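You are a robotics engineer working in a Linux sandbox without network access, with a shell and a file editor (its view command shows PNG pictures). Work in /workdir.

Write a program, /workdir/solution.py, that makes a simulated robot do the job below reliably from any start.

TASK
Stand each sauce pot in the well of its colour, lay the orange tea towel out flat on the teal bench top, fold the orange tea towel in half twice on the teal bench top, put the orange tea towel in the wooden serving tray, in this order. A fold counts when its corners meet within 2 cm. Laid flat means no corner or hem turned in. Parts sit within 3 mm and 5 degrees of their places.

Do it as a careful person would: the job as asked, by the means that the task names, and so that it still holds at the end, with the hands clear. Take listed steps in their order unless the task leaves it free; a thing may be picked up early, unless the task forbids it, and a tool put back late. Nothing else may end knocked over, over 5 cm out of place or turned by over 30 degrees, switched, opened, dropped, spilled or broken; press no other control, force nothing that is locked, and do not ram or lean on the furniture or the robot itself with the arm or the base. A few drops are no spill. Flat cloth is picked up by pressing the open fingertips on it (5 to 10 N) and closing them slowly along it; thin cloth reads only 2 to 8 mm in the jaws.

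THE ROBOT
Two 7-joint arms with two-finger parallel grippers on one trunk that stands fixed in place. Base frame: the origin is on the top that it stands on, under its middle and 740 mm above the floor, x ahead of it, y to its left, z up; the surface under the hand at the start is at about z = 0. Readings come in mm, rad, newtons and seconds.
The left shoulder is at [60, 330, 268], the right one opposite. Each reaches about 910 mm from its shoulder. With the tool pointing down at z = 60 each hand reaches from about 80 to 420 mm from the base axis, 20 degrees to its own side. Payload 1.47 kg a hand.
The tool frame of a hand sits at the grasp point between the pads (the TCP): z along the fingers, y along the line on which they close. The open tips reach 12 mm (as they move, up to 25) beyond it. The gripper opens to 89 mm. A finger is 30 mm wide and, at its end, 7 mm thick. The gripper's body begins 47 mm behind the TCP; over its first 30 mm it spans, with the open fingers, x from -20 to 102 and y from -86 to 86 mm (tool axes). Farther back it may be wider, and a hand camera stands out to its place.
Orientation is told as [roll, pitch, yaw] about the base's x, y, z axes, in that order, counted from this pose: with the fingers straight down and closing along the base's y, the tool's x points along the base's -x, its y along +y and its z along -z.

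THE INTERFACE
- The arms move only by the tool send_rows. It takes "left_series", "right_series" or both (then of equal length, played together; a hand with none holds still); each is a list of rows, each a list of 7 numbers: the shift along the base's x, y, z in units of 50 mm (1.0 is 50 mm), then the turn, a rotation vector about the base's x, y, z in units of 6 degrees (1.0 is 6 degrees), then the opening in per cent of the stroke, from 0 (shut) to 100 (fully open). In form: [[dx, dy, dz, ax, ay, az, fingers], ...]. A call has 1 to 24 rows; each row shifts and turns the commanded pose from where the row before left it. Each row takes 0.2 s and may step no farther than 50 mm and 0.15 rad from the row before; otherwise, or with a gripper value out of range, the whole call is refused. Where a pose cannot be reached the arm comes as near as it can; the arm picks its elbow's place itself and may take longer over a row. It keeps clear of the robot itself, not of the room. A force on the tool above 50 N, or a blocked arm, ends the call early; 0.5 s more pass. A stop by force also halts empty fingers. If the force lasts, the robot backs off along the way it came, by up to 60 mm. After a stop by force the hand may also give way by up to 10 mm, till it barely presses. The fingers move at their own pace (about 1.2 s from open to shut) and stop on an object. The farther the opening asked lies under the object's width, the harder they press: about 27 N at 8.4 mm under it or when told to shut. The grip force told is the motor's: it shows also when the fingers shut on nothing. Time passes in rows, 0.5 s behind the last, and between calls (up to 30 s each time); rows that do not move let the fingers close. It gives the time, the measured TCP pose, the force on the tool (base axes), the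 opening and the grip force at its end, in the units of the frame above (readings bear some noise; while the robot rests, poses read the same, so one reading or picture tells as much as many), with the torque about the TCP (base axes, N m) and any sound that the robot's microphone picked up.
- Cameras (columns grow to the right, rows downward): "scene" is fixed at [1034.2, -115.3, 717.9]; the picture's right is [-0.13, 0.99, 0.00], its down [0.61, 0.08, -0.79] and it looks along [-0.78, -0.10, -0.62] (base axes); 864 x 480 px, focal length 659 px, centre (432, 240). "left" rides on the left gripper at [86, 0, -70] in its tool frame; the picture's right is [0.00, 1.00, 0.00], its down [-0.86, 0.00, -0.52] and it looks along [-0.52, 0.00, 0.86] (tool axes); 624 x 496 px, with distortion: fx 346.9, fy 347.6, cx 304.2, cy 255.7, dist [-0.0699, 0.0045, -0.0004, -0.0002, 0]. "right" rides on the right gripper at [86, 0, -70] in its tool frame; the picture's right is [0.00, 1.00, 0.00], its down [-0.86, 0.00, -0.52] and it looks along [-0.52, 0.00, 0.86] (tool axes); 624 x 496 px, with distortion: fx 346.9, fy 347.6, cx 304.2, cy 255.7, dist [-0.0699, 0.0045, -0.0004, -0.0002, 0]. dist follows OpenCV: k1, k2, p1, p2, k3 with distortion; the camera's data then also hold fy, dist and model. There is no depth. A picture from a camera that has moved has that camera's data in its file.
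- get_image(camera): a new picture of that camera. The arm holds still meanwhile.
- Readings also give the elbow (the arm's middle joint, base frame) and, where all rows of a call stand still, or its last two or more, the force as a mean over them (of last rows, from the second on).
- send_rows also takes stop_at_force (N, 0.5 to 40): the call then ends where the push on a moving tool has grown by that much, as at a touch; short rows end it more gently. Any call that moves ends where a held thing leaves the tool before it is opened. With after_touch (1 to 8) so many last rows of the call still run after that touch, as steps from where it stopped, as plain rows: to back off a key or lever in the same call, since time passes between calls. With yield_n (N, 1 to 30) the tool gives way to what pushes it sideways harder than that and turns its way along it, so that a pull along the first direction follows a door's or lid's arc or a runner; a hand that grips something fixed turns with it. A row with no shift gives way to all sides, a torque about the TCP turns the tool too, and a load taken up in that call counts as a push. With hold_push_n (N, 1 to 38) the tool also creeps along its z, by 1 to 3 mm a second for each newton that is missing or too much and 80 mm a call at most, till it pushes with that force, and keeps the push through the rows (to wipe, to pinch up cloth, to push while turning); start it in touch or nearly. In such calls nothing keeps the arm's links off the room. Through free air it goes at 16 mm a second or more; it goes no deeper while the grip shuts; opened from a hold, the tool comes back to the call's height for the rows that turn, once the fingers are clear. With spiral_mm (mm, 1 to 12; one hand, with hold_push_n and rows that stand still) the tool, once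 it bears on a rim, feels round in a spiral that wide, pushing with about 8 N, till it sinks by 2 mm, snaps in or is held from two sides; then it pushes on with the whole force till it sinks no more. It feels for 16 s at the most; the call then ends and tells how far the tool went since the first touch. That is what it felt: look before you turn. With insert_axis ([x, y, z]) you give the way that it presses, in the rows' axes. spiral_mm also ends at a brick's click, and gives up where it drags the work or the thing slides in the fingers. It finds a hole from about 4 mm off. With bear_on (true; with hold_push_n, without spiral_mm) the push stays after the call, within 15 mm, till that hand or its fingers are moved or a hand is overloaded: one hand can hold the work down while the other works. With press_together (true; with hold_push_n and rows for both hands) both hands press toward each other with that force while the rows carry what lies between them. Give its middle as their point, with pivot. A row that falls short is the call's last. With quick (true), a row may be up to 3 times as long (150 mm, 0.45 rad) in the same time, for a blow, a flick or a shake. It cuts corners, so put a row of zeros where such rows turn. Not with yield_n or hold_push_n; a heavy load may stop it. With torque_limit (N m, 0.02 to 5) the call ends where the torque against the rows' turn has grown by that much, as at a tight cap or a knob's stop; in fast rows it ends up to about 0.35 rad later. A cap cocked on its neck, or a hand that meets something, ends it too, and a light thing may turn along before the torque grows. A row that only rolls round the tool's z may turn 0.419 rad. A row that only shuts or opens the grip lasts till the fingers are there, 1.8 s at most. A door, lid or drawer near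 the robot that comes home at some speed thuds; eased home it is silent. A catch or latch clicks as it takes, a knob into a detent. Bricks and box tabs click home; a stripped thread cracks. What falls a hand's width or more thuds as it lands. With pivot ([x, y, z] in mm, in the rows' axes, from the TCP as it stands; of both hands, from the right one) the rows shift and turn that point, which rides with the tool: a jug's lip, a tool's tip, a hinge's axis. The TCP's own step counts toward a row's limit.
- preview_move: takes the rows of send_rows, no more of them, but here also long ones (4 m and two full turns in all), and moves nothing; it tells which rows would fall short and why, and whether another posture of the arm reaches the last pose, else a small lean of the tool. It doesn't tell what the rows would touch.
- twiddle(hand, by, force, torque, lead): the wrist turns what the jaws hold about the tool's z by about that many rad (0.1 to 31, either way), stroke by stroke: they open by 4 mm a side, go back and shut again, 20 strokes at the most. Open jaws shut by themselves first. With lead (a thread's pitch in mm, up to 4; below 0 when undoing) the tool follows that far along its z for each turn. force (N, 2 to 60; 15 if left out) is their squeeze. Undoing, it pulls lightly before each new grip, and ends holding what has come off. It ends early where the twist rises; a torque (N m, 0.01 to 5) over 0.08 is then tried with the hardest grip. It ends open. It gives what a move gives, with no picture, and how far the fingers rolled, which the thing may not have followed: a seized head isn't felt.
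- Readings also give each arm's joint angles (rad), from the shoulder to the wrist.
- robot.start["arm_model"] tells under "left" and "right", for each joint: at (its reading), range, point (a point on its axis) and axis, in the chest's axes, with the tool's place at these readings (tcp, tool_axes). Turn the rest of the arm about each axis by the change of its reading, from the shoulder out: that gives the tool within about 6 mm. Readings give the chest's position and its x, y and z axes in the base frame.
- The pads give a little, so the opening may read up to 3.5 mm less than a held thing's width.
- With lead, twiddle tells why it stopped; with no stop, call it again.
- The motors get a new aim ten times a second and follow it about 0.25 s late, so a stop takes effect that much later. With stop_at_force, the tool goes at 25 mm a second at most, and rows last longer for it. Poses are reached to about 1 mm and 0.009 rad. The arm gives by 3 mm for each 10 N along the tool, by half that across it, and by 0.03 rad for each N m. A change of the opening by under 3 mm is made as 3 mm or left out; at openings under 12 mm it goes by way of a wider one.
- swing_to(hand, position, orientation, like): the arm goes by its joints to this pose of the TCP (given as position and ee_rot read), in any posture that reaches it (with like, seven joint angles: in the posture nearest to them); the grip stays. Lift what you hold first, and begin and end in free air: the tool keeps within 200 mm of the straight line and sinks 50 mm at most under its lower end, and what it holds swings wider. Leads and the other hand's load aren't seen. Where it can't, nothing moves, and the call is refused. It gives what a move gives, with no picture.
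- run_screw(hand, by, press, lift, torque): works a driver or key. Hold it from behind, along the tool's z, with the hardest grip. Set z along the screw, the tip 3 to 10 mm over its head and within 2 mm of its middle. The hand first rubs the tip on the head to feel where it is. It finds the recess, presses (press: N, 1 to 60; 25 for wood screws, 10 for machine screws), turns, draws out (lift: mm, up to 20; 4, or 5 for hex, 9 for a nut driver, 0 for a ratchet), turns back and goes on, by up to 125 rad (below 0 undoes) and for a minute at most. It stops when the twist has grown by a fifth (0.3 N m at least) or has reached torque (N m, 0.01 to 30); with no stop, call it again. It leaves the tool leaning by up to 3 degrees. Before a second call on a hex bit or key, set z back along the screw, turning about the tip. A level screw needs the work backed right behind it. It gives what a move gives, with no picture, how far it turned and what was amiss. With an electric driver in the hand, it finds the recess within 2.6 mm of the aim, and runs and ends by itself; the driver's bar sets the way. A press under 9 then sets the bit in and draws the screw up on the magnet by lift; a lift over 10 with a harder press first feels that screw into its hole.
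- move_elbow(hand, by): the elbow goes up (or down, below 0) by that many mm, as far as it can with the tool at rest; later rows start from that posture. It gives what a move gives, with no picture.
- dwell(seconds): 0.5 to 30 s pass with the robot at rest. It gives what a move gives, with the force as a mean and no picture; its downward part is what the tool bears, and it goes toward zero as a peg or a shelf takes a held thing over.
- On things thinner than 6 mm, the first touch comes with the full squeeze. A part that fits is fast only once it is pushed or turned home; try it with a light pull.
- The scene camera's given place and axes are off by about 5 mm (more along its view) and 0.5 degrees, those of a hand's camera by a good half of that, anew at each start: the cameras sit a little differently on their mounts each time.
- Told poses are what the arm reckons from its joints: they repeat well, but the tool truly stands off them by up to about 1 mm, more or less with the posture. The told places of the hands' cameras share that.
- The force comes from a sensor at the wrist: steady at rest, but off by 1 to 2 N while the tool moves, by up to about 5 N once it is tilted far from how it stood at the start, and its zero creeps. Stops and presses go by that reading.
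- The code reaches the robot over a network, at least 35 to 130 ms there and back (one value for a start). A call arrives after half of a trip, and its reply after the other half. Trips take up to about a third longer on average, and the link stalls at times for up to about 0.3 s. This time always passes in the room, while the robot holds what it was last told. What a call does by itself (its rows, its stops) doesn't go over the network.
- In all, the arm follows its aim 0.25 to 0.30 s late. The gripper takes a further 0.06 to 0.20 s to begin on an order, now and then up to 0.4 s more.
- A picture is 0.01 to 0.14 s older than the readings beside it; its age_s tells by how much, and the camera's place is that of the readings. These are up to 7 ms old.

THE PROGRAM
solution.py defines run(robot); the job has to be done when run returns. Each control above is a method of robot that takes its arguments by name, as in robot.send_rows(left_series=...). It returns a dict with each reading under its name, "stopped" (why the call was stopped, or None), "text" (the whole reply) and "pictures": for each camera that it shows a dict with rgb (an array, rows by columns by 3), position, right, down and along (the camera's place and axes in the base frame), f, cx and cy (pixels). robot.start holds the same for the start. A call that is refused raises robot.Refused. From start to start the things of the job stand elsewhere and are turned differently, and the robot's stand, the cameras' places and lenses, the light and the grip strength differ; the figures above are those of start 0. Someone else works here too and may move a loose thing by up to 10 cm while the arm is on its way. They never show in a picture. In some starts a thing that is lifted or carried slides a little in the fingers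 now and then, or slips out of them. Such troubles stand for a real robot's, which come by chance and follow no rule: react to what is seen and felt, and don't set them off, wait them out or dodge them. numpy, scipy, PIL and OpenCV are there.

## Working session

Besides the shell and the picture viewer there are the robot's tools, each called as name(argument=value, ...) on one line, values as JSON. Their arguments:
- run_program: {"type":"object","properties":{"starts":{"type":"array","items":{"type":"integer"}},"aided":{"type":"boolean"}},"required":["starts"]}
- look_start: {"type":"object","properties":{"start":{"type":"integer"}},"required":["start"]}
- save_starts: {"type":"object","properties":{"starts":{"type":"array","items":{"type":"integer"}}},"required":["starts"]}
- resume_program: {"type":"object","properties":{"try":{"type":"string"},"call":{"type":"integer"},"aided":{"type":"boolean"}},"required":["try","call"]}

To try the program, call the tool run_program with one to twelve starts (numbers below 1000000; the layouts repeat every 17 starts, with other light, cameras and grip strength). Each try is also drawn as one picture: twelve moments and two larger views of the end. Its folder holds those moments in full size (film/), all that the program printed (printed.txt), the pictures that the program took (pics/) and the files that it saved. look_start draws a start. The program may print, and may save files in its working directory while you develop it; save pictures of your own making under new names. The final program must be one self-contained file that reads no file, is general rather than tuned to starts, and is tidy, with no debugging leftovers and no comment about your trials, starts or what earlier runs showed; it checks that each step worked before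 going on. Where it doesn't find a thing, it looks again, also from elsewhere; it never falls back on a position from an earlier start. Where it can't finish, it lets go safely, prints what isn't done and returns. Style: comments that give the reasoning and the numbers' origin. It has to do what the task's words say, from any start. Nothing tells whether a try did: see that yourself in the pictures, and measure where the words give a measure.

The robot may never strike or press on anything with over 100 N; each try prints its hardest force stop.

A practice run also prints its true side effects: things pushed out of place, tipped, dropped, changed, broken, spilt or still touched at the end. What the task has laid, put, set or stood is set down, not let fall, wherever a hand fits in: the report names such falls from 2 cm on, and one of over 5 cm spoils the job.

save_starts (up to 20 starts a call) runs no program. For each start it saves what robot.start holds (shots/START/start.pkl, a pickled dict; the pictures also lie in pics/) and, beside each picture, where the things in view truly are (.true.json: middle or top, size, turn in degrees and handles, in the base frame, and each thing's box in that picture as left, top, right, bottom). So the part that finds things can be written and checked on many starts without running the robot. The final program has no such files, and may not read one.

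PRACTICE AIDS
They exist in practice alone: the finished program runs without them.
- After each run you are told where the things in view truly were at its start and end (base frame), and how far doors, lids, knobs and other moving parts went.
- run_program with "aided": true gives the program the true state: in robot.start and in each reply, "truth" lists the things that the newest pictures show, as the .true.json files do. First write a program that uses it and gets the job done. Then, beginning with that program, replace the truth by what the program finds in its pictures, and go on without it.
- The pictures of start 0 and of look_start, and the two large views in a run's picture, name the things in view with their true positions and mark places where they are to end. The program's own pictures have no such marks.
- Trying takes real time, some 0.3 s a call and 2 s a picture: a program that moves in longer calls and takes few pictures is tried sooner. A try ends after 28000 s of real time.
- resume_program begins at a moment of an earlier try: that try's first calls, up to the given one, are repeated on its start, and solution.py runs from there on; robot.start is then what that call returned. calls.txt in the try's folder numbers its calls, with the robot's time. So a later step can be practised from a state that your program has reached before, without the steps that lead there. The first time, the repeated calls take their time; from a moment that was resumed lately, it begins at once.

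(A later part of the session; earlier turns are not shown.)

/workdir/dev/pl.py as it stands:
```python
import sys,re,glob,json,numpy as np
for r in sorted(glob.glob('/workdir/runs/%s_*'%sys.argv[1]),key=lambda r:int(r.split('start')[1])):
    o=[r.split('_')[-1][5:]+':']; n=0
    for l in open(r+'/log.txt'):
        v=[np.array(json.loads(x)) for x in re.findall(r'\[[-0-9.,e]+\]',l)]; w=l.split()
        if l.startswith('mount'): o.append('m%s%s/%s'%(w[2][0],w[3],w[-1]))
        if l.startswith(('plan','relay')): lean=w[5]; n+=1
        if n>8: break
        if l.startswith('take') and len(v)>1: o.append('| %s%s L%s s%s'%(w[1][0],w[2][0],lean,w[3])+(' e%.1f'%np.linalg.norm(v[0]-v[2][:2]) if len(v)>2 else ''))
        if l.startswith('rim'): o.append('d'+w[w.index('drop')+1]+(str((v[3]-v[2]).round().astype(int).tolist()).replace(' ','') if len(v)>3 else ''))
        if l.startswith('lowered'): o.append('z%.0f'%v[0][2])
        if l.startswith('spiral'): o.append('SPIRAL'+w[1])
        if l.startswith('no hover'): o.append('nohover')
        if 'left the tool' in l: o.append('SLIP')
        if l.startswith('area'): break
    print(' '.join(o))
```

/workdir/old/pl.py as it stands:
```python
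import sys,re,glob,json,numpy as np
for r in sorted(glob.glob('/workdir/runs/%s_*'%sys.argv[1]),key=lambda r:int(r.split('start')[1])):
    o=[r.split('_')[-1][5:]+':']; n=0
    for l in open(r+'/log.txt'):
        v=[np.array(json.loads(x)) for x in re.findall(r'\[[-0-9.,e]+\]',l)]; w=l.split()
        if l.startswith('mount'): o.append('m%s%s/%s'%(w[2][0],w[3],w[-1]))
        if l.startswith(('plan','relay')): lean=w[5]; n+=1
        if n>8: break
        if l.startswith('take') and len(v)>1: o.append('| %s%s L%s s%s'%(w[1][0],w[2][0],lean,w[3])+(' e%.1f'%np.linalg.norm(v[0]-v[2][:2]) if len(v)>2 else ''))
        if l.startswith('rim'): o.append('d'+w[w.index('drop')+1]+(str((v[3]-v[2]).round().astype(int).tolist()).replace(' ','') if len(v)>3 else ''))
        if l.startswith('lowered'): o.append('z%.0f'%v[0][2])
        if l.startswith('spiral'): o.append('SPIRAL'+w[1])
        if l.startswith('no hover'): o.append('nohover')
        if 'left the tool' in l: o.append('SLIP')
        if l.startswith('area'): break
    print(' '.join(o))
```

```bash
cd /workdir/dev; cat p1t_see.py
```

```text
# --------------------------------------------------------- finding the towel

# Measured in pictures of the towel lying flat: its sides, and how far inside a long and
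# a short hem a pale stripe runs.
LONG, SHORT = 400.0, 280.0
STRIPE_IN, STRIPE_PITCH = (19.5, 39.0), 39.0

# The sides point away from the corner; the cloth lies anticlockwise from the first.
Corner = namedtuple("Corner", "place sides angle crooked")
Hem = namedtuple("Hem", "marks first last score")   # the axes there: along it, and inward
Tip = namedtuple("Tip", "place spot plain")


def disc(radius):
    return cv2.getStructuringElement(cv2.MORPH_ELLIPSE, (2 * radius + 1,) * 2)


def line_through(points):
    """A point on the best line, and its direction from the first point to the last."""
    way = np.linalg.svd(points - points.mean(axis=0))[2][0]
    return points.mean(axis=0), way * np.sign(way @ (points[-1] - points[0]))


def crossing(p, a, q, b):
    return p + a * np.linalg.lstsq(np.c_[a, -b], q - p, rcond=None)[0][0]


def find_heap(views, bench, tray):
    """The crumpled towel as two posts to keep off, a wide low and a narrow high one."""
    grid = Grid(bench.min(axis=0), bench.max(axis=0), 4.0)
    orange = (grid.share(views, "orange", 25.0) > 0.3) & (depth_in(tray.footprint, grid.xy) < -10)
    points = outline(ndimage.binary_opening(ndimage.binary_closing(orange, iterations=3), iterations=2))
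    if len(points) < 40:
        return []
    middle, radius = cv2.minEnclosingCircle(grid.place(points[:, ::-1]).astype(np.float32))
    return [(*middle, 0.9 * radius, 0, 40), (*middle, 0.5 * radius, 0, 90)]


class Outline:
    """The towel's outline on the level z, within the polygon `region`, from one picture:
    a point every 2 mm, anticlockwise. `free` tells where bare bench shows just outside
    it, so that it is the cloth's edge there and not that of something hiding the cloth.
    Wood is close to the towel's colour: all that `tray` hides is left out, and without a
    tray to leave out, the towel is taken to lie on wood and only its orange counts."""

    def __init__(self, view, region, tray, z=2.0):
        self.view, self.region, self.z = view, region, z
        grid = Grid(region.min(axis=0), region.max(axis=0), 1.5)
        allowed = depth_in(region, grid.xy) > 0
        if tray is not None:
            foot, eye = tray.footprint, view.origin
            tops = eye[:2] + (foot - eye[:2]) * (eye[2] - z) / (eye[2] - WALL_Z)
            allowed &= depth_in(cv2.convexHull(np.r_[foot, tops].astype(np.float32))[:, 0], grid.xy) < -6
        orange, cloth = (((view.sample(view.mask[m], at(grid.xy, z)) > 0.5) & allowed).astype(np.uint8)
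                         for m in ("orange", "cloth"))
        orange = cv2.morphologyEx(orange, cv2.MORPH_OPEN, np.ones((2, 2), np.uint8)) & orange
        mask = cv2.morphologyEx(orange, cv2.MORPH_CLOSE, disc(6))
        if tray is not None:
            # The pale stripes count only beside orange: the arms have nearly their colour.
            cloth &= depth_in(region, grid.xy) > 10   # and so has the floor
            mask = cv2.morphologyEx(mask | cloth & cv2.dilate(orange, disc(9)), cv2.MORPH_CLOSE, disc(2))
        border = outline(cv2.morphologyEx(mask, cv2.MORPH_OPEN, disc(2)))
        self.found = len(border) > 60
        if not self.found:
            return
        self.cells = grid.xy[cv2.fillPoly(np.zeros_like(mask), [border], 1) > 0]
        self.share = len(self.cells) * grid.cell ** 2 / (LONG * SHORT)   # of the flat towel's area
        self.middle = self.cells.mean(axis=0)
        points = ndimage.gaussian_filter1d(grid.place(border[:, ::-1]), 1.0, axis=0, mode="wrap")
        if cv2.contourArea(points.astype(np.float32), oriented=True) < 0:
            points = points[::-1]
        run = np.cumsum(np.linalg.norm(points - np.roll(points, 1, axis=0), axis=1))
        even = np.arange(0.0, run[-1], 2.0)
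        points = np.stack([np.interp(even, run, c, period=run[-1]) for c in points.T], axis=1)
        along = np.roll(points, -2, axis=0) - np.roll(points, 2, axis=0)
        self.outward = -left_of(along) / np.maximum(np.linalg.norm(along, axis=1, keepdims=True), 1e-6)
        self.points = points + grid.cell / 2 * self.outward   # the border ran through the cells' middles
        teal = view.sample(view.mask["teal"], at(self.points + 6 * self.outward, z))
        self.free = ndimage.uniform_filter1d(teal, 7, mode="wrap") > 0.35

    def nearest(self, place):
        return int(np.linalg.norm(self.points - place, axis=1).argmin())

    def depth(self, place):
        """How far a place lies inside the outline; below 0 outside."""
        return cv2.pointPolygonTest(self.points.astype(np.float32), tuple(map(float, place)), True)

    def stretch(self, i, first, last):
        """The outline from `first` to `last` mm past its point i; before it below 0."""
        return self.points[(i + np.linspace(first / 2, last / 2, 24).round().astype(int)) % len(self.points)]

    @cached_property
    def corners(self):
        """Where the outline turns outward by 35 degrees or more within 30 mm either way."""
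        points, count = self.points, len(self.points)
        ahead, behind = (np.roll(points, k, axis=0) - points for k in (-15, 15))
        angles = np.degrees(np.arctan2(*behind.T[::-1]) - np.arctan2(*ahead.T[::-1])) % 360
        sharpest = ndimage.minimum_filter1d(angles, 25, mode="wrap")
        corners = []
        for i in np.nonzero((angles == sharpest) & (angles < 145))[0]:
            if self.free[(i + np.arange(-18, 19)) % count].mean() < 0.85:
                continue
            parts = self.stretch(i, 6, 52), self.stretch(i, -6, -52)
            (p, a), (q, b) = map(line_through, parts)
            meet = crossing(p, a, q, b)
            crooked = float(np.std(parts[0] @ left_of(a)) + np.std(parts[1] @ left_of(b)))
            corners.append(Corner(meet if dist(meet, points[i]) < 12 else points[i], (a, b),
                                  (heading(b) - heading(a)) % 360, crooked))
        return corners

    @cached_property
    def box(self):
        """The tightest rectangle round it: middle, direction of the long side, size."""
        middle, size, yaw = cv2.minAreaRect(self.points.astype(np.float32))
        return np.array(middle), yaw + 90 * (size[0] < size[1]), np.array(sorted(size, reverse=True))

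    @cached_property
    def frame(self):
        """That rectangle's corners, anticlockwise; the first two share a long side."""
        return rectangle(*self.box)

    @cached_property
    def spans(self):
        """The cloth's length and its width, each on seven lines spread over the rectangle."""
        middle, yaw, size = self.box
        local = (self.points - middle) @ direction([yaw, yaw + 90]).T
        return np.array([[np.ptp(local[np.abs(local[:, 1 - k] - line) < 2.5, k])
                          for line in np.linspace(-1, 1, 7) * max(size[1 - k] / 2 - 25, 0)] for k in (0, 1)])

    @cached_property
    def cuts(self):
        """How much of each corner is missing: how far the cloth stays from where its two
        sides would meet. Unlike the rectangle's corner, that holds for skewed cloth too."""
        cuts = []
        for i in map(self.nearest, self.frame):
            meet = crossing(*line_through(self.stretch(i, 35, 110)), *line_through(self.stretch(i, -35, -110)))
            cuts.append(dist(meet, self.points[self.nearest(meet)]))
        return np.array(cuts)

    def axis(self, toward):
        """The direction of its length that points more or less that way."""
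        return direction(self.box[1]) * np.copysign(1.0, direction(self.box[1]) @ toward)

    def end(self, way):
        """The middle of the side of its rectangle that faces `way`, on the cloth's edge."""
        middle = self.box[0]
        near = np.abs((self.points - middle) @ left_of(way)) < 15
        return middle + ((self.points[near] - middle) @ way).max() * way

    def hem_share(self, a, b, stripe_in):
        """How much of the outline from a anticlockwise to b is a true hem and not a fold,
        told by the pale stripe that runs `stripe_in` mm inside a hem."""
        i = self.nearest(a)
        part = self.stretch(i, 20, 2 * ((self.nearest(b) - i) % len(self.points)) - 20)
        inside = part[:, None] + np.outer(stripe_in + np.array([-2.5, 0, 2.5]), left_of(unit(b - a)))
        orange = self.view.sample(self.view.mask["orange"], at(inside, self.z))
        return float((orange.min(axis=1) < 0.3).mean())

    def weave(self, origin, along, inward, turns, span, cell):
        """Fits the stripes of flat cloth in a patch beside a hem. The patch's `cell` is
        given along the hem and inward, from a corner or a stripe's end at `origin`. It may
        shift by `span` mm and turn. Returns the correlation, the origin and the turn."""
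        u, v = Grid(*np.transpose(cell), 3.0).xy.reshape(-1, 2).T
        near = np.minimum(*(np.abs(x % STRIPE_PITCH - STRIPE_PITCH / 2) for x in (u + STRIPE_PITCH / 2, v)))
        stripes = (9.0 - near).clip(0, 6)   # 12 mm wide, and blurred
        stripes = unit(stripes - stripes.mean())
        shifts = Grid((-span, -span), (span + 1, span + 1), 2.0).xy.reshape(-1, 2)
        fits = []
        for turn in turns:
            axes = np.array([along, inward]) @ direction([turn, turn + 90])
            pale = self.view.sample(self.view.pale, at(origin + shifts[:, None] + np.c_[u, v] @ axes, self.z)).clip(0.5, 0.9)
            pale -= pale.mean(axis=1, keepdims=True)
            scores = pale @ stripes / (np.linalg.norm(pale, axis=1) + 0.2)
            fits.append((float(scores.max()), origin + shifts[scores.argmax()], axes))
        return max(fits, key=lambda f: f[0])

    def face(self):
        """How well the stripes of one flat piece cover its rectangle, counted from a corner."""
        frame, cell = self.frame, [(10, side - 20) for side in self.box[2]]
        return max(self.weave(frame[k], unit(frame[k ^ 1] - frame[k]), unit(frame[3 - k] - frame[k]), (-2, 0, 2), 10, cell)[0]
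                   for k in range(4))

    @cached_property
    def hems(self):
        """The long hems that start at a true corner, told from a fold's corner by the
        stripes, each followed from stripe to stripe as far as it lies flat and uncovered."""
        hems = []
        for corner in self.corners:
            a, b = corner.sides
            middle = heading(unit(a) + unit(b))
            fits = [self.weave(corner.place, *direction([middle - s, middle + s]), range(-15, 16, 5), 6, ((13, 62), (9, 50)))
                    for s in (45, -45)]
            score, origin, axes = max(fits, key=lambda f: f[0])
            if score < 0.72 or abs(corner.angle - 90) > 30:
                continue
            marks, first = [origin, origin + STRIPE_PITCH * axes[0]], axes
            while len(marks) < 10:
                fit, place, turned = self.weave(marks[-1] + STRIPE_PITCH * axes[0], *axes, (-6, -3, 0, 3, 6), 4, ((-26, 20), (8, 38)))
                # Where the stripes run on beyond it, the line is no hem.
                if fit < 0.75 or self.weave(place, *turned, (0,), 0, ((-26, 20), (-38, -8)))[0] > 0.7:
                    break
                marks.append(place)
                axes = turned
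            hems.append(Hem(np.array(marks), first, axes, score))
        return hems

    def tip(self, way, near=None):
        """The end that lies farthest along `way`, of those within 60 mm of `near` if that
        is given: its place, the middle of the cloth 28 mm in from it, and whether it is
        in plain view."""
        astray = 0 if near is None else np.linalg.norm(self.points - near, axis=1) > 60
        i = (self.points @ way - 1e4 * astray).argmax()
        ring = self.cells[np.abs(np.linalg.norm(self.cells - self.points[i], axis=1) - 28) < 6]
        plain = self.free[(i + np.arange(-10, 11)) % len(self.free)].mean() > 0.6
        return Tip(self.points[i], ring.mean(axis=0) if len(ring) else self.middle, plain)

    def bench_edge(self, guess):
        """The x of the bench's front edge beside the towel, or the guess if it does not show.
        The bench's side is teal too, so the camera must not have been beyond the edge."""
        grid = Grid((guess - 25, self.middle[1] - 160), (guess + 25, self.middle[1] + 160), 1.0)
        teal, orange = (self.view.sample(self.view.mask[m], at(grid.xy, 0.0)) for m in ("teal", "orange"))
        shown = self.view.sample(np.ones(self.view.rgb.shape[:2]), at(grid.xy, 0.0)).min(axis=0) > 0.9
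        bare = shown & (teal[:8].min(axis=0) > 0.5) & (teal[-8:].max(axis=0) < 0.5) & (orange.max(axis=0) < 0.5)
        if bare.sum() < 40 or self.view.origin[0] > guess - 10:
            return guess
        return grid.xy[0, 0, 0] - 0.5 + float(np.median(teal[:, bare].sum(axis=0)))

    def still_fits(self, view):
        """Whether a later picture agrees with this outline to 10 mm, as far as it shows it. Seen
        aslant, cloth that stands up to 25 mm high covers some bench beyond its outline."""
        keep = self.free & (depth_in(self.region, self.points) > 20)
        inner, outer = (self.points[keep] + d * self.outward[keep] for d in (-12, 8))
        cloth, bench = view.mask["orange"], view.mask["teal"]
        agree = view.sample(cloth, at(inner, self.z)).sum() + view.sample(bench, at(outer, 0.0)).sum()
        differ = (view.sample(bench, at(inner, self.z)).sum()
                  + np.min([view.sample(cloth, at(outer, z)) for z in (0.0, 25.0)], axis=0).sum())
        return differ < 0.15 * agree + 5
```

```bash
cd /workdir; python3 dev/pl.py 033 | cut -c1-400; echo; grep -vE "^   swivel" runs/033_start34/log.txt | cut -c1-260 | head -70
```

```text
11: ml3/0.814 mr3/0.104 | rl L30 s1 e2.2 d1[3,3,-1] z2 | wl L15 s1 e2.2 d3[0,2,-2] z3 | gl L15 s1 e2.0 d1[0,1,0] z0 | yl L15 s1 e1.4 d0.5[0,1,0] z3
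19: ml3/0.507 mr3/0.777 | yl L0 s1 e1.0 d-4[-1,1,0] z0 | gl L0 s1 e0.9 d4.5[-1,-1,-4] z4 | wr L-30 s0.994 e2.0 d0[1,2,-3] z3 | rr L-42 s1 e2.2 | rr L-42 s1 e3.2 | rr L-42 s1 e2.2 | rr L-42 s1 e2.8 | rr L-42 s1 e3.6
31: ml3/0.434 mr3/0.403 | rr L0 s1 e0.0 d-1[0,1,0] z0 | wr L0 s1 e3.0 d-1[1,2,1] z11 SPIRAL-0.3 | gl L-15 s1 e2.0 SLIP | gr L0 s1 e2.0 d1.5[1,1,-3] z2 | yr L0 s1 e0.0 d10.5[0,1,-13] z22 SPIRAL11.8 d9.5[0,1,-12] z12 SPIRAL12 d2[0,-1,-12] z12 SPIRAL11 z15 | yr L15 s0.993 e0.0 d-0.5[0,0,-2] z2
34: mr3/0.624 ml3/0.54 | gr L30 s0.997 e2.0 d-2.5[-1,-2,0] z-0 | yr L30 s1 e3.0 | yr L-42 s0.865 e9.2 z-0
35: ml3/0.382 mr3/0.102 | yr L0 s1 e0.0 d-3[0,-1,0] z-0 | gl L0 s1 e2.2 d2[1,0,0] z1 | wl L30 s1 e1.9 d0[1,0,0] z0 | rr L15 s1 e1.4 d6.5[-1,-1,-7] z7
36: ml3/0.355 mr3/0.479 | yl L0 s1 e1.0 d-1[0,0,0] z0 | gl L0 s1 e0.3 d2[1,0,-2] z2 | wr L-30 s0.994 e1.4 d3[1,1,0] z-0 | rr L-42 s1 e1.0 | rl L42 s1 e3.6 | rr L-42 s1 e1.0 | rr L-42 s1 e1.0 | rr L-42 s1 e1.0
37: ml3/0.488 mr3/0.343 | yr L0 s1 e0.0 | yr L15 s1 e1.0 d-3.5[0,-1,-1] z0 | gr L30 s1 e2.2 d1[-1,0,-3] z6 | wr L30 s0.541 e35.2 | wr L30 s0.333 e2.2 d0.5[-2,1,-1] z0 | rr L0 s1 e1.0 d0.5[1,0,0] z10 SPIRAL-0.2
39: ml3/0.576 mr3/0.462 | yr L-15 s1 e0.0 d-0.5[0,0,0] z-0 | gr L30 s1 e1.0 d0[-1,1,-1] z1 | wl L0 s1 e1.0 d4[0,0,-4] z4 | rr L30 s1 e1.0 d22.5[0,0,-1] z9 SPIRAL0.34
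41: ml3/0.588 mr3/0.275 | yr L30 s0.979 e1.4 d-3.5[-1,-1,0] z0 | gr L0 s1 e0.0 SLIP | gl L0 s1 e0.0 d0.5[-1,0,0] z2 | wr L0 s1 e1.4 d2.5[1,1,-2] z2 | rr L15 s1 e1.0 d0[0,1,0] z0
45: ml3/0.626 mr3/0.0214 | rl L30 s1 e1.0 d1[-1,0,-1] z0 | wl L15 s1 e2.2 d0[0,1,1] z0 | gl L15 s1 e1.4 d1[0,0,0] z1 | yl L15 s1 e1.0 d-1[0,-1,1] z-0
47: mr3/0.55 ml3/0.632 | yr L30 s1 e1.4 d-1.5[2,0,-1] z0 | gr L30 s1 e2.2 d-2[3,-1,0] z0 | wr L0 s1 e1.0 d-2[2,1,0] z0 | rr L0 s1 e1.0 d-2[1,0,0] z-0
48: ml3/0.455 mr3/0.429 | rr L0 s1 e1.4 d0.5[0,1,0] z0 | wr L0 s1 e3.0 d0[1,1,0] z0 | gl L-15 s1 e2.0 d1.5[-1,-1,-1] z0 | yr L0 s1 e1.0 SLIP z3 | yr L0 s1 e2.0 nohover z0 | yr L15 s1 e2.2 d7.5[4,3,-7] z23 SPIRAL22.9 d22[6,3,-6] z24 SPIRAL23.3 d22[7,3,-8] z23 SPIRAL8.24

survey 14.9 [[-148,-748],[-116,-752],[488,-744],[528,-740],[540,-728],[548,532],[536,544],[-104,552],[-136,548],[-148,536],[-160,360],[-160,-736]] ([332,31] 236) ((452 -436 86.7 0 40) (452 -436 48.2 0 90)) ((red ([136,-224] 0)) (white ([121,-584] 0)) (green ([
mount wells right 3 [3.0,-5.7,-3.1,-0.6,0.1,0.0] 0.624
mount wells left 3 [-2.62,1.54,-3.56,0.09,-0.1,-0.01] 0.54
plan green right [235,-381,55] 164 30 [230,-85,61] 235 58.5
take green right 0.997 [237,-384] [230,-379] {[235,-384,30] 0}
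rim green [0.38,2.81] 0.0808 [0.0,0.0,1.0,0.0] drop -2.5 [236,-77,126] {[235,-79,126] 0}
lowered [-0.0,-0.7,-0.46] [-0.8,-0.9,2.1] False
plan yellow right [5,-199,55] 234 30 [190,-64,61] 135 84.1
take yellow right 1 [4,-205] [2,-203] {[4,-208,30] 0}
survey 115 [[-148,-748],[-116,-752],[488,-744],[528,-740],[540,-728],[548,532],[536,544],[-104,552],[-136,548],[-148,536],[-160,360],[-160,-736]] ([332,31] 237) ((456 -438 84.9 0 40) (456 -438 47.2 0 90)) ((green ([227,-87] 6)) (red ([134,-226] 0)) (white ([11
   no travel 86 right [400,-50,430] [-101,-159,144] 199 [-18.0,0.0]
   no travel 86 right [400,-50,430] [-35,-156,156] 299 [0.0,0.0]
   no travel 86 right [400,-50,430] [-27,-143,156] 349 [0.0,0.0]
   no travel 86 right [400,-50,430] [-50,-157,156] 249 [0.0,0.0]
   no travel 86 right [400,-50,430] [-30,-129,156] 399 [0.0,0.0]
   no travel 86 right [400,-50,430] [-61,-146,156] 199 [0.0,0.0]
   no travel 86 right [400,-50,430] [-142,-173,112] 199 [-40.0,0.0]
   no travel 86 right [400,-50,430] [-74,-134,154] 349 [20.0,0.0]
   no travel 86 right [400,-50,430] [-68,-159,154] 399 [20.0,0.0]
inspect yellow right [-44,-140] None {[-30,-149,17] 89} 120
   short 90 ((left [-104,-137,144] 178 [-18.0,0.0])) left hand would fall short: row 5, 6 (row 5: the arm would meet the other arm; short by 14.0 mm and 0.017 rad; another posture of the arm reaches the last pose)
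   no travel 90 left [329,626,380] [-104,-137,144] 178 [-18.0,0.0]
   short 91 ((left [-40,-123,156] 77.5 [0.0,0.0])) left hand would fall short: row 6 (row 6: the arm would meet the other arm; short by 157.0 mm and 0.332 rad; another posture of the arm reaches the last pose)
   no travel 91 left [329,626,380] [-40,-123,156] 77.5 [0.0,0.0]
   short 92 ((left [-55,-126,156] 128 [0.0,0.0])) left hand would fall short: row 6 (row 6: the arm would meet the other arm; short by 93.0 mm and 0.14 rad; another posture of the arm reaches the last pose)
   no travel 92 left [329,626,380] [-55,-126,156] 128 [0.0,0.0]
   short 93 ((left [-28,-132,156] 27.5 [0.0,0.0])) left hand would fall short: row 6 (row 6: the arm would meet the other arm; short by 195.0 mm and 0.559 rad; another posture of the arm reaches the last pose)
   no travel 93 left [329,626,380] [-28,-132,156] 27.5 [0.0,0.0]
   short 94 ((left [-62,-139,156] 178 [0.0,0.0])) left hand would fall short: row 6 (row 6: the arm would meet the other arm; short by 176.0 mm and 0.122 rad; another posture of the arm reaches the last pose)
   no travel 94 left [329,626,380] [-62,-139,156] 178 [0.0,0.0]
   short 95 ((left [-28,-147,156] -22.5 [0.0,0.0])) left hand would fall short: row 6 (row 6: the arm would meet the other arm; short by 139.0 mm and 0.489 rad; another posture of the arm reaches the last pose)
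   no travel 95 left [329,626,380] [-28,-147,156] -22.5 [0.0,0.0]
   no travel 95 left [329,626,380] [-71,-154,154] 27.5 [20.0,0.0]
   no travel 95 left [329,626,380] [-72,-128,154] -22.5 [20.0,0.0]
inspect yellow left [-44,-140] None {[-30,-149,17] 89} 126
plan yellow right [-38,-138,53] 379 -42 [192,-65,59] 315 126
take yellow right 0.865 [-21,-151] [-44,-140] {[-30,-149,17] 89}
   no travel 99 right [11,-120,109] [-79,-166,144] 194 [-18.0,0.0]
shape yellow 0.266 0.0543 [-30,-148,120] 0.013 0.0909
inspect yellow right [-21,-151] ([-30,-148] 300) {[-30,-149,17] 89} 149
   STOP 105 stopped in row 13 (right hand): the arm was blocked (hand on something outside); the commanded pose is now the
   no travel 105 right [-86,-166,144] [-87,-165,144] 196 [-18.0,0.0]
shape yellow 0.228 0.0603 [-30,-149,119] 0.0139 0.0956
inspect yellow right [-30,-148] ([-30,-149] 299) {[-30,-149,17] 89} 158
raise yellow right [-24,-160,33] 299 15 [196,105,33] 253 15 56 158
shape yellow 0.221 0.0492 [-31,-148,120] 0.0132 0.219
   no travel 118 right [-23,-160,103] [196,105,53] 253 [15.0,0.0]
lowered [0.07,-0.02,-0.26] [0.0,0.0,1.5] True
   no travel 123 right [-33,-143,105] [328,-627,380] 132 [0.0,0.0]
survey 192 [[-148,-748],[-116,-752],[488,-744],[528,-740],[540,-728],[548,532],[536,544],[-104,552],[-136,548],[-148,536],[-160,360],[-160,-736]] ([332,31] 237) ((454 -440 86.6 0 40) (454 -440 48.1 0 90)) ((green ([227,-87] 6)) (red ([134,-226] 0)) (white ([11
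   no travel 139 right [400,-50,430] [-101,-159,144] 199 [-18.0,0.0]
   no travel 139 right [400,-50,430] [-35,-156,156] 299 [0.0,0.0]
   no travel 139 right [400,-50,430] [-27,-143,156] 349 [0.0,0.0]
   no travel 139 right [400,-50,430] [-50,-157,156] 249 [0.0,0.0]
   no travel 139 right [400,-50,430] [-30,-129,156] 399 [0.0,0.0]
   no travel 139 right [400,-50,430] [-61,-146,156] 199 [0.0,0.0]
   no travel 139 right [400,-50,430] [-142,-173,112] 199 [-40.0,0.0]
   no travel 139 right [400,-50,430] [-74,-134,154] 349 [20.0,0.0]
   no travel 139 right [400,-50,430] [-68,-159,154] 399 [20.0,0.0]
inspect yellow right [-44,-140] None {[-30,-148,17] 89} 197
   short 142 ((left [-104,-137,144] 178 [-18.0,0.0])) left hand would fall short: row 5 (row 5: the arm would meet the other arm; short by 22.0 mm and 0.017 rad; another posture of the arm reaches the last pose)
   no travel 142 left [328,628,380] [-104,-137,144] 178 [-18.0,0.0]
   short 143 ((left [-40,-123,156] 77.5 [0.0,0.0])) left hand would fall short: row 6 (row 6: the arm would meet the other arm; short by 176.0 mm and 0.384 rad; another posture of the arm reaches the last pose)
   no travel 143 left [328,628,380] [-40,-123,156] 77.5 [0.0,0.0]
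shape yellow 0.313 0.0491 [-31,-147,120] 0.0188 0.0746
inspect yellow left [-44,-140] ([-31,-147] 300) {[-30,-148,17] 89} 210
   STOP 149 stopped in row 7 (left hand): the arm was blocked; the commanded pose is now the measured one
   no travel 149 left [-86,-147,143] [-91,-147,144] 179 [-18.0,0.0]
shape yellow 0.375 0.0482 [-30,-147,120] 0.0305 0.0688
inspect yellow left [-31,-147] ([-30,-147] 300) {[-30,-148,17] 89} 217
```

```bash
cd /workdir; grep -vE "^   swivel" runs/033_start36/log.txt | cut -c1-300 | head -50; cat dev/lay.py | head -30
```

```text
survey 17.7 [[-136,-648],[536,-648],[548,-636],[548,636],[532,652],[-128,660],[-152,636],[-152,-620],[-148,-636]] ([310,192] 320) ((454 -356 94.4 0 40) (454 -356 52.5 0 90)) ((red ([14,-234] 0)) (white ([179,-247] 0)) (green ([42.1,-81.5] 0)) (yellow ([277,-90] 0)))
mount wells left 3 [0.46,0.94,0.13,0.14,0.11,0.07] 0.355
mount wells right 3 [-0.54,0.83,-3.14,-0.33,-0.09,-0.05] 0.479
plan yellow left [277,-90,56] 117 0 [383,33,62] 137 60.5
take yellow left 1 [276,-89] [277,-90] {[275,-89,30] 0}
rim yellow [-0.84,-0.28] 0.1 [0.0,0.0,0.0,1.0] drop -1 [349,65,118] {[349,65,118] 0}
lowered [0.53,-1.09,0.0] [-0.6,0.4,2.3] False
plan green left [42.1,-81.5,56.0] 87.5 0 [414,70,62] 194 89.6
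take green left 1 [38.3,-80.9] [42.1,-81.5] {[38.0,-81.0,30.0] 0}
rim green [1.12,-0.28] 0.0944 [0.0,0.0,1.0,0.0] drop 2 [368,58,119] {[369,58,117] 0}
lowered [-0.16,0.41,2.2] [-0.1,0.2,0.5] True
plan white right [178,-242,55] 95.1 -30 [443,102,61] 239 110
take white right 0.994 [176,-245] [179,-247] {[175,-246,30] 0}
rim white [0.0,-0.28] 0.1 [0.0,0.99,0.0,0.0] drop 3 [391,16,114] {[392,17,114] 0}
lowered [-0.21,0.28,-0.16] [-0.2,-0.7,3.0] False
relay red right [19,-230,53] 406 -42 [183,-173,53] 314 141
take red right 1 [10,-234] [14,-234] {[10,-235,30] 0}
   short 107 ((right [15,-229,53] 406 [-42.0,0.0])) right hand would fall short: row 2 (row 2: the arm would meet the robot's body; short by 24.0 mm and 0.0 rad; no clear posture reaches the last pose from here)
survey 179 [[-136,-648],[536,-648],[548,-636],[548,636],[532,652],[-128,660],[-152,636],[-152,-620],[-148,-636]] ([310,192] 319) ((454 -356 94.2 0 40) (454 -356 52.4 0 90)) ((yellow ([384,32] 6)) (green ([415,69] 6)) (white ([446,106] 6)) (red ([11,-234] 0)))
shape red 0.045 0.268 [7,-236,35] 0.119 0.0109
inspect red right [11,-234] ([9,-234] None) {[10,-235,30] 0} 190
relay red left [13,-229,53] 235 42 [180,-54,53] 107 190
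take red left 1 [12,-232] [9,-234] {[10,-235,30] 0}
   short 138 ((left [16,-227,53] 235 [42.0,0.0])) left hand would fall short: row 2 (row 2: the arm would meet the robot's body; short by 14.0 mm and 0.0 rad; no clear posture reaches the last pose from here)
survey 235 [[-136,-648],[536,-648],[548,-636],[548,636],[532,652],[-128,660],[-152,636],[-152,-620],[-148,-636]] ([310,192] 319) ((456 -356 94.3 0 40) (456 -356 52.4 0 90)) ((yellow ([384,32] 6)) (green ([415,69] 6)) (white ([446,106] 6)) (red ([10,-233] 0)))
shape red 0.0508 0.274 [7,-236,36] 0.115 0.0102
inspect red right [10,-233] ([9,-235] None) {[10,-235,30] 0} 246
relay red right [14,-230,53] 408 -42 [183,-173,53] 314 246
take red right 1 [10,-234] [9,-235] {[10,-235,30] 0}
   short 165 ((right [15,-229,53] 408 [-42.0,0.0])) right hand would fall short: row 2 (row 2: the arm would meet the robot's body; short by 21.0 mm and 0.0 rad; no clear posture reaches the last pose from here)
survey 275 [[-136,-648],[536,-648],[548,-636],[548,636],[532,652],[-128,660],[-152,636],[-152,-620],[-148,-636]] ([310,192] 319) ((454 -354 95.8 0 40) (454 -354 53.2 0 90)) ((yellow ([384,32] 6)) (green ([415,69] 6)) (white ([446,106] 6)) (red ([11,-235] 0)))
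shape red 0.0444 0.268 [7,-236,34] 0.113 0.013
inspect red right [11,-235] ([9,-235] None) {[10,-235,30] 0} 286
relay red right [13,-229,53] 418 -42 [183,-173,53] 314 286
take red right 1 [10,-234] [9,-235] {[10,-235,30] 0}
   short 193 ((right [13,-228,53] 418 [-42.0,0.0])) right hand would fall short: row 2 (row 2: the arm would meet the robot's body; short by 14.0 mm and 0.0 rad; no clear posture reaches the last pose from here)
survey 319 [[-136,-648],[536,-648],[548,-636],[548,636],[532,652],[-128,660],[-152,636],[-152,-620],[-148,-636]] ([310,192] 319) ((454 -354 95.8 0 40) (454 -354 53.2 0 90)) ((yellow ([384,32] 6)) (green ([415,69] 6)) (white ([446,106] 6)) (red ([11,-235] 0)))
shape red 0.0449 0.266 [7,-236,36] 0.116 0.0106
inspect red right [11,-235] ([9,-234] None) {[10,-235,30] 0} 331
relay red right [13,-229,53] 418 -42 [183,-173,53] 314 331
take red right 1 [10,-234] [9,-234] {[10,-235,30] 0}
   short 220 ((right [13,-228,53] 418 [-42.0,0.0])) right hand would fall short: row 2 (row 2: the arm would meet the robot's body; short by 13.0 mm and 0.0 rad; no clear posture reaches the last pose from here; it does with the tool turned by [-0.454, -0.035, 0.244] rad about the base axes)
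survey 360 [[-136,-648],[536,-648],[548,-636],[548,636],[532,652],[-128,660],[-152,636],[-152,-620],[-148,-636]] ([310,192] 319) ((454 -354 95.8 0 40) (454 -354 53.2 0 90)) ((yellow ([384,32] 6)) (green ([415,69] 6)) (white ([446,106] 6)) (red ([11,-234] 0)))
shape red 0.0489 0.27 [7,-236,37] 0.121 0.0116
inspect red right [11,-234] ([9,-235] None) {[10,-235,30] 0} 372
relay red left [13,-229,53] 54.8 -42 [179,-41,53] 77.3 372
   short 247 ((left [42,-188,109] 54.8 [-42.0,0.0])) left hand would fall short: row 5 (row 5: the arm would meet the other arm; short by 70.0 mm and 0.175 rad; another posture of the arm reaches the last pose)
   no travel 247 left [328,626,380] [42,-188,109] 54.8 [-42.0,0.0]
shape red 0.0428 0.271 [7,-236,38] 0.123 0.011
inspect red right [9,-235] ([9,-235] None) {[10,-235,30] 0} 402
import json,glob,numpy as np,cv2,runpy
G=runpy.run_path('/workdir/solution.py')
tiles=[]
for k in range(17):
    T={}
    for f in glob.glob(f'shots/{k}/pics/000_*.true.json'):
        for x in json.load(open(f))['things']: T[x['name']]=x
    im=np.full((260,420,3),255,np.uint8); s=0.22
    P=lambda p:(np.c_[np.atleast_2d(p)[:,1]+950,np.atleast_2d(p)[:,0]+300]*s).astype(np.int32)
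    b=T.get('teal bench top')
    if b: cv2.fillPoly(im,[P(G['rectangle'](np.array(b['top'][:2]),0,np.array([690,1290])))],(170,170,120))
    t=G['Tray'](T['serving tray']['top'][:2],T['serving tray']['yaw']+90)
    cv2.fillPoly(im,[P(t.footprint)],(90,130,170))
    for w in t.wells: cv2.circle(im,tuple(P(w)[0].tolist()),4,(0,0,0),1)
    for n,x in T.items():
        if 'pot' in n: cv2.circle(im,tuple(P(np.array(x['centre']))[0].tolist()),4,(0,0,255),-1)
    cv2.fillPoly(im,[cv2.convexHull(P(np.array(T['orange tea towel']['corners'])))],(50,120,230))
    for p,r in (((60,330),63),((60,-330),63),((0,0),50)): cv2.circle(im,tuple(P(np.array(p))[0].tolist()),int(r*s),(80,80,80),-1)
    for y in (330,-330): cv2.circle(im,tuple(P(np.array((60,y)))[0].tolist()),int(700*s),(0,160,0),1)
    cv2.putText(im,f"{k} {b and b['top'][:2]}",(4,16),0,.5,(0,0,0),1)
    tiles.append(im[:215])
tiles+=[tiles[0]*0+255]*3
cv2.imwrite('v/lay.png',np.vstack([np.hstack(tiles[i:i+4]) for i in range(0,20,4)]))
```

```bash
cd /workdir; for d in runs/*_start{0,17,34,2,19,36}; do [ -f $d/log.txt ] && { echo "== $d"; grep -E "^(plan|relay|raise|GIVEUP|check|done)" $d/log.txt | cut -c1-110 | head -12; }; done 2>/dev/null | head -150; grep -vE "^   swivel" runs/033_start34/log.txt | sed -n 8,11p | cut -c1-600
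```

```text
== runs/006_start0
plan green (right [243.2,-385.7,55.7] 163 [15.0,0.0] 235) 31.9
plan yellow (right [8.3,-204.5,55.7] 273 [15.0,0.0] 164) 54.3
plan white (right [134.7,-590.3,56.0] 106 [0.0,0.0] 176) 74.2
plan white (right [134.7,-590.3,56.0] 106 [0.0,0.0] 176) 79.2
plan red (right [147.4,-227.2,55.7] 230 [15.0,0.0] 177) 98.3
== runs/014_start0
plan green right [242,-386,56] 163 15 [228,-88,62] 235 63.6
plan yellow right [9,-205,56] 273 15 [186,-60,62] 295 83.9
plan white right [133,-591,56] 106 0 [266,-115,62] 176 105
plan white right [133,-589,56] 106 -15 [264,-116,62] 186 113
plan white right [134,-594,56] 106 15 [269,-116,62] 176 119
plan red right [147,-228,56] 230 15 [313,-143,62] 177 141
check red 0.984 [-0.08,0.5]
check white 0.963 [-0.83,0.46]
check green 1 [-2.76,-0.18]
check yellow 0.972 [-4.05,-0.82]
GIVEUP time
done 490 30.2
== runs/016_start0
plan green right [242,-386,56] 163 15 [228,-88,62] 235 57.5
plan yellow left [12,-204,55] 44.5 -30 [185,-59,61] 118 87.4
plan yellow right [12,-203,55] 233 30 [191,-67,61] 134 92.3
plan yellow right [10,-204,55] 413 -30 [191,-67,61] 314 134
plan white right [131,-590,56] 105 0 [268,-117,62] 176 167
plan red right [143,-224,55] 271 30 [312,-147,61] 127 206
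check red 0.984 [0.17,-0.67]
check white 1 [-1.08,-0.79]
check green 1 [-1.04,-0.96]
check yellow 0.979 [-2.17,-0.67]
GIVEUP time
done 474 36.5
== runs/017_start17
plan green right [242,-387,56] 163 15 [229,-87,62] 235 57.7
plan yellow right [12,-201,55] 242 30 [191,-66,61] 135 89.6
plan white right [133,-590,56] 106 0 [266,-116,62] 176 111
plan red right [150,-228,55] 209 30 [311,-145,61] 127 146
check red 0.984 [-1.17,1.83]
check white 0.96 [-1.04,1.58]
check green 0.995 [-0.71,1.21]
check yellow 0.963 [-2.46,1.58]
done 772 35.1
== runs/022_start17
== runs/023_start17
== runs/024_start17
== runs/025_start17
== runs/026_start17
== runs/027_start17
== runs/028_start17
== runs/029_start17
== runs/030_start17
== runs/032_start17
== runs/031_start34
plan green right [234,-381,55] 164 30 [229,-85,61] 235 57.2
plan yellow right [6,-199,55] 234 30 [190,-65,61] 135 82.8
plan white right [121,-584,56] 104 0 [266,-114,62] 176 106
plan red right [137,-219,55] 254 30 [311,-145,61] 127 139
check red 0.956 [-0.5,0.37]
check white 0.951 [-1.25,0.58]
check green 0.989 [-2.29,1.54]
check yellow 0.971 [-2.33,0.42]
GIVEUP time
done 822 45.7
== runs/033_start34
plan green right [235,-381,55] 164 30 [230,-85,61] 235 58.5
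plan yellow right [5,-199,55] 234 30 [190,-64,61] 135 84.1
plan yellow right [-38,-138,53] 379 -42 [192,-65,59] 315 126
raise yellow right [-24,-160,33] 299 15 [196,105,33] 253 15 56 158
raise yellow right [-26,-145,32] 390 -30 [205,117,32] 343 -30 80 217
GIVEUP no way was found to stand the yellow pot up
done 239 41.2
== runs/006_start2
plan yellow (left [275.0,-85.7,56.0] 117 [0.0,0.0] 137) 37.3
plan green (left [37.2,-78.8,56.0] 86.8 [0.0,0.0] 194) 59.9
plan white (right [178.2,-241.6,55.7] 217 [15.0,0.0] 229) 87.8
plan white (right [178.2,-241.6,55.7] 217 [15.0,0.0] 229) 103
plan red None 127
relay red (right [11.1,-225.0,54.7] 247 [30.0,0.0] 234) [196.0,-142.0]
plan red (right [196.0,-142.0,56.0] 234 [0.0,0.0] 229) 144
== runs/009_start2
== runs/014_start2
plan yellow left [275,-86,56] 117 0 [383,33,62] 137 69.4
plan green left [37.0,-77.6,56.0] 86.8 0 [412,70,62] 194 91.8
plan white right [177,-242,56] 237 15 [446,108,62] 229 119
relay red right [12,-225,55] 246 30 [199,-168,55] 229 141
plan red right [196,-172,56] 229 0 [477,144,62] 229 161
check red 1 [-1.21,0.5]
check white 0.963 [-2.17,0.79]
check green 1 [-1.67,-0.5]
check yellow 0.963 [-3.75,0.26]
GIVEUP time
done 456 32
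== runs/016_start2
plan yellow left [275,-86,56] 117 0 [383,33,62] 137 61.3
plan green left [36.8,-78.1,56.0] 86.7 0 [412,70,62] 194 92.2
plan white left [178,-244,56] 181 15 [446,108,62] 210 115
plan white left [175,-239,55] 101 -30 [448,109,61] 29.8 120
plan white left [180,-245,55] 161 30 [448,109,61] 210 120
relay red left [12,-224,53] 74.9 -42 [194,-140,53] 106 147
plan red left [196,-146,56] 106 0 [478,146,62] 196 172
check red 0.987 [-0.83,0.88]
check white 0.955 [-1.96,1.92]
check green 1 [-1.71,1.0]
check yellow 0.973 [-3.0,1.0]
GIVEUP time
== runs/017_start19
plan yellow left [274,-87,56] 117 0 [384,33,62] 137 56.5
plan green left [41.1,-78.1,56.0] 87.3 0 [414,69,62] 194 86.2
plan green right [172,-49,56] 248 0 [414,69,62] 228 118
plan green right [154,-51,56] 231 -15 [412,67,62] 238 154
plan green right [155,-43,56] 252 15 [416,71,62] 218 191
plan green left [155,-49,56] 104 15 [416,70,62] 204 218
plan green left [156,-45,56] 104 -15 [412,67,62] 244 248
plan green left [168,-57,55] 106 30 [418,72,61] 214 286
plan green right [170,-55,55] 309 -30 [411,65,61] 238 317
plan green left [129,-2,55] 61.2 -30 [418,72,61] 33.6 354
plan green right [121,-27,53] 310 -42 [410,63,59] 238 367
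plan green left [127,11,55] 61.3 -30 [418,72,61] 33.6 408
== runs/033_start19
plan yellow left [274,-87,56] 117 0 [383,33,62] 137 60
plan green left [40.5,-77.2,56.0] 87.3 0 [413,70,62] 194 88.8
plan white right [174,-239,55] 97 -30 [443,101,61] 238 110
relay red right [18,-227,53] 396 -42 [179,-173,53] 315 141
relay red right [14,-228,53] 427 -42 [179,-173,53] 315 191
relay red right [16,-229,53] 407 -42 [179,-173,53] 315 232
relay red right [16,-229,53] 407 -42 [179,-173,53] 315 272
relay red right [15,-228,53] 417 -42 [179,-173,53] 315 313
relay red right [16,-229,53] 407 -42 [179,-173,53] 315 354
relay red right [15,-228,53] 417 -42 [179,-173,53] 315 392
relay red right [15,-229,53] 417 -42 [179,-173,53] 315 431
relay red left [15,-228,53] 235 42 [176,-54,53] 107 474
== runs/031_start36
plan yellow left [277,-90,56] 117 0 [383,33,62] 137 59.8
plan green left [42.3,-81.4,56.0] 87.5 0 [414,70,62] 194 88.6
plan white right [178,-242,55] 95.2 -30 [443,102,61] 239 129
relay red right [18,-228,53] 435 -42 [204,-173,53] 309 163
plan red left [200,-168,56] 106 0 [483,140,62] 196 192
check red 0.966 [5.8,2.4]
check white 0.957 [4.67,3.12]
check green 1 [2.67,3.17]
check yellow 1 [1.5,4.12]
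GIVEUP time
done 840 49.6
== runs/033_start36
plan yellow left [277,-90,56] 117 0 [383,33,62] 137 60.5
plan green left [42.1,-81.5,56.0] 87.5 0 [414,70,62] 194 89.6
plan white right [178,-242,55] 95.1 -30 [443,102,61] 239 110
relay red right [19,-230,53] 406 -42 [183,-173,53] 314 141
relay red left [13,-229,53] 235 42 [180,-54,53] 107 190
relay red right [14,-230,53] 408 -42 [183,-173,53] 314 246
plan yellow right [5,-199,55] 234 30 [190,-64,61] 135 84.1
take yellow right 1 [4,-205] [2,-203] {[4,-208,30] 0}
survey 115 [[-148,-748],[-116,-752],[488,-744],[528,-740],[540,-728],[548,532],[536,544],[-104,552],[-136,548],[-148,536],[-160,360],[-160,-736]] ([332,31] 237) ((456 -438 84.9 0 40) (456 -438 47.2 0 90)) ((green ([227,-87] 6)) (red ([134,-226] 0)) (white ([119,-591] 0)) (yellow ([-44,-140] 0)))
   no travel 86 right [400,-50,430] [-101,-159,144] 199 [-18.0,0.0]
```

```bash
cd /workdir; sed -n 52,72p runs/033_start34/calls.txt | cut -c1-250; cat runs/033_start34/printed.txt | head -20; ls runs/033_start34
```

```text
52 78.2 s send_rows
53 78.3 s get_image
54 78.5 s preview_move
55 79.9 s send_rows
56 81.5 s send_rows
57 82.7 s send_rows
58 84.1 s send_rows
59 86.8 s swing_to
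60 86.8 s preview_move
61 88.8 s send_rows
62 88.8 s get_image
63 89.0 s preview_move
64 90.4 s send_rows
65 91.2 s send_rows
66 91.9 s send_rows
67 93.7 s send_rows
68 95.3 s send_rows
69 96.5 s send_rows
70 98.1 s swing_to
71 98.2 s preview_move
72 103.6 s send_rows
GIVEUP no way was found to stand the yellow pot up
calls.txt
film
film.png
log.txt
pics
printed.txt
solution.py
```

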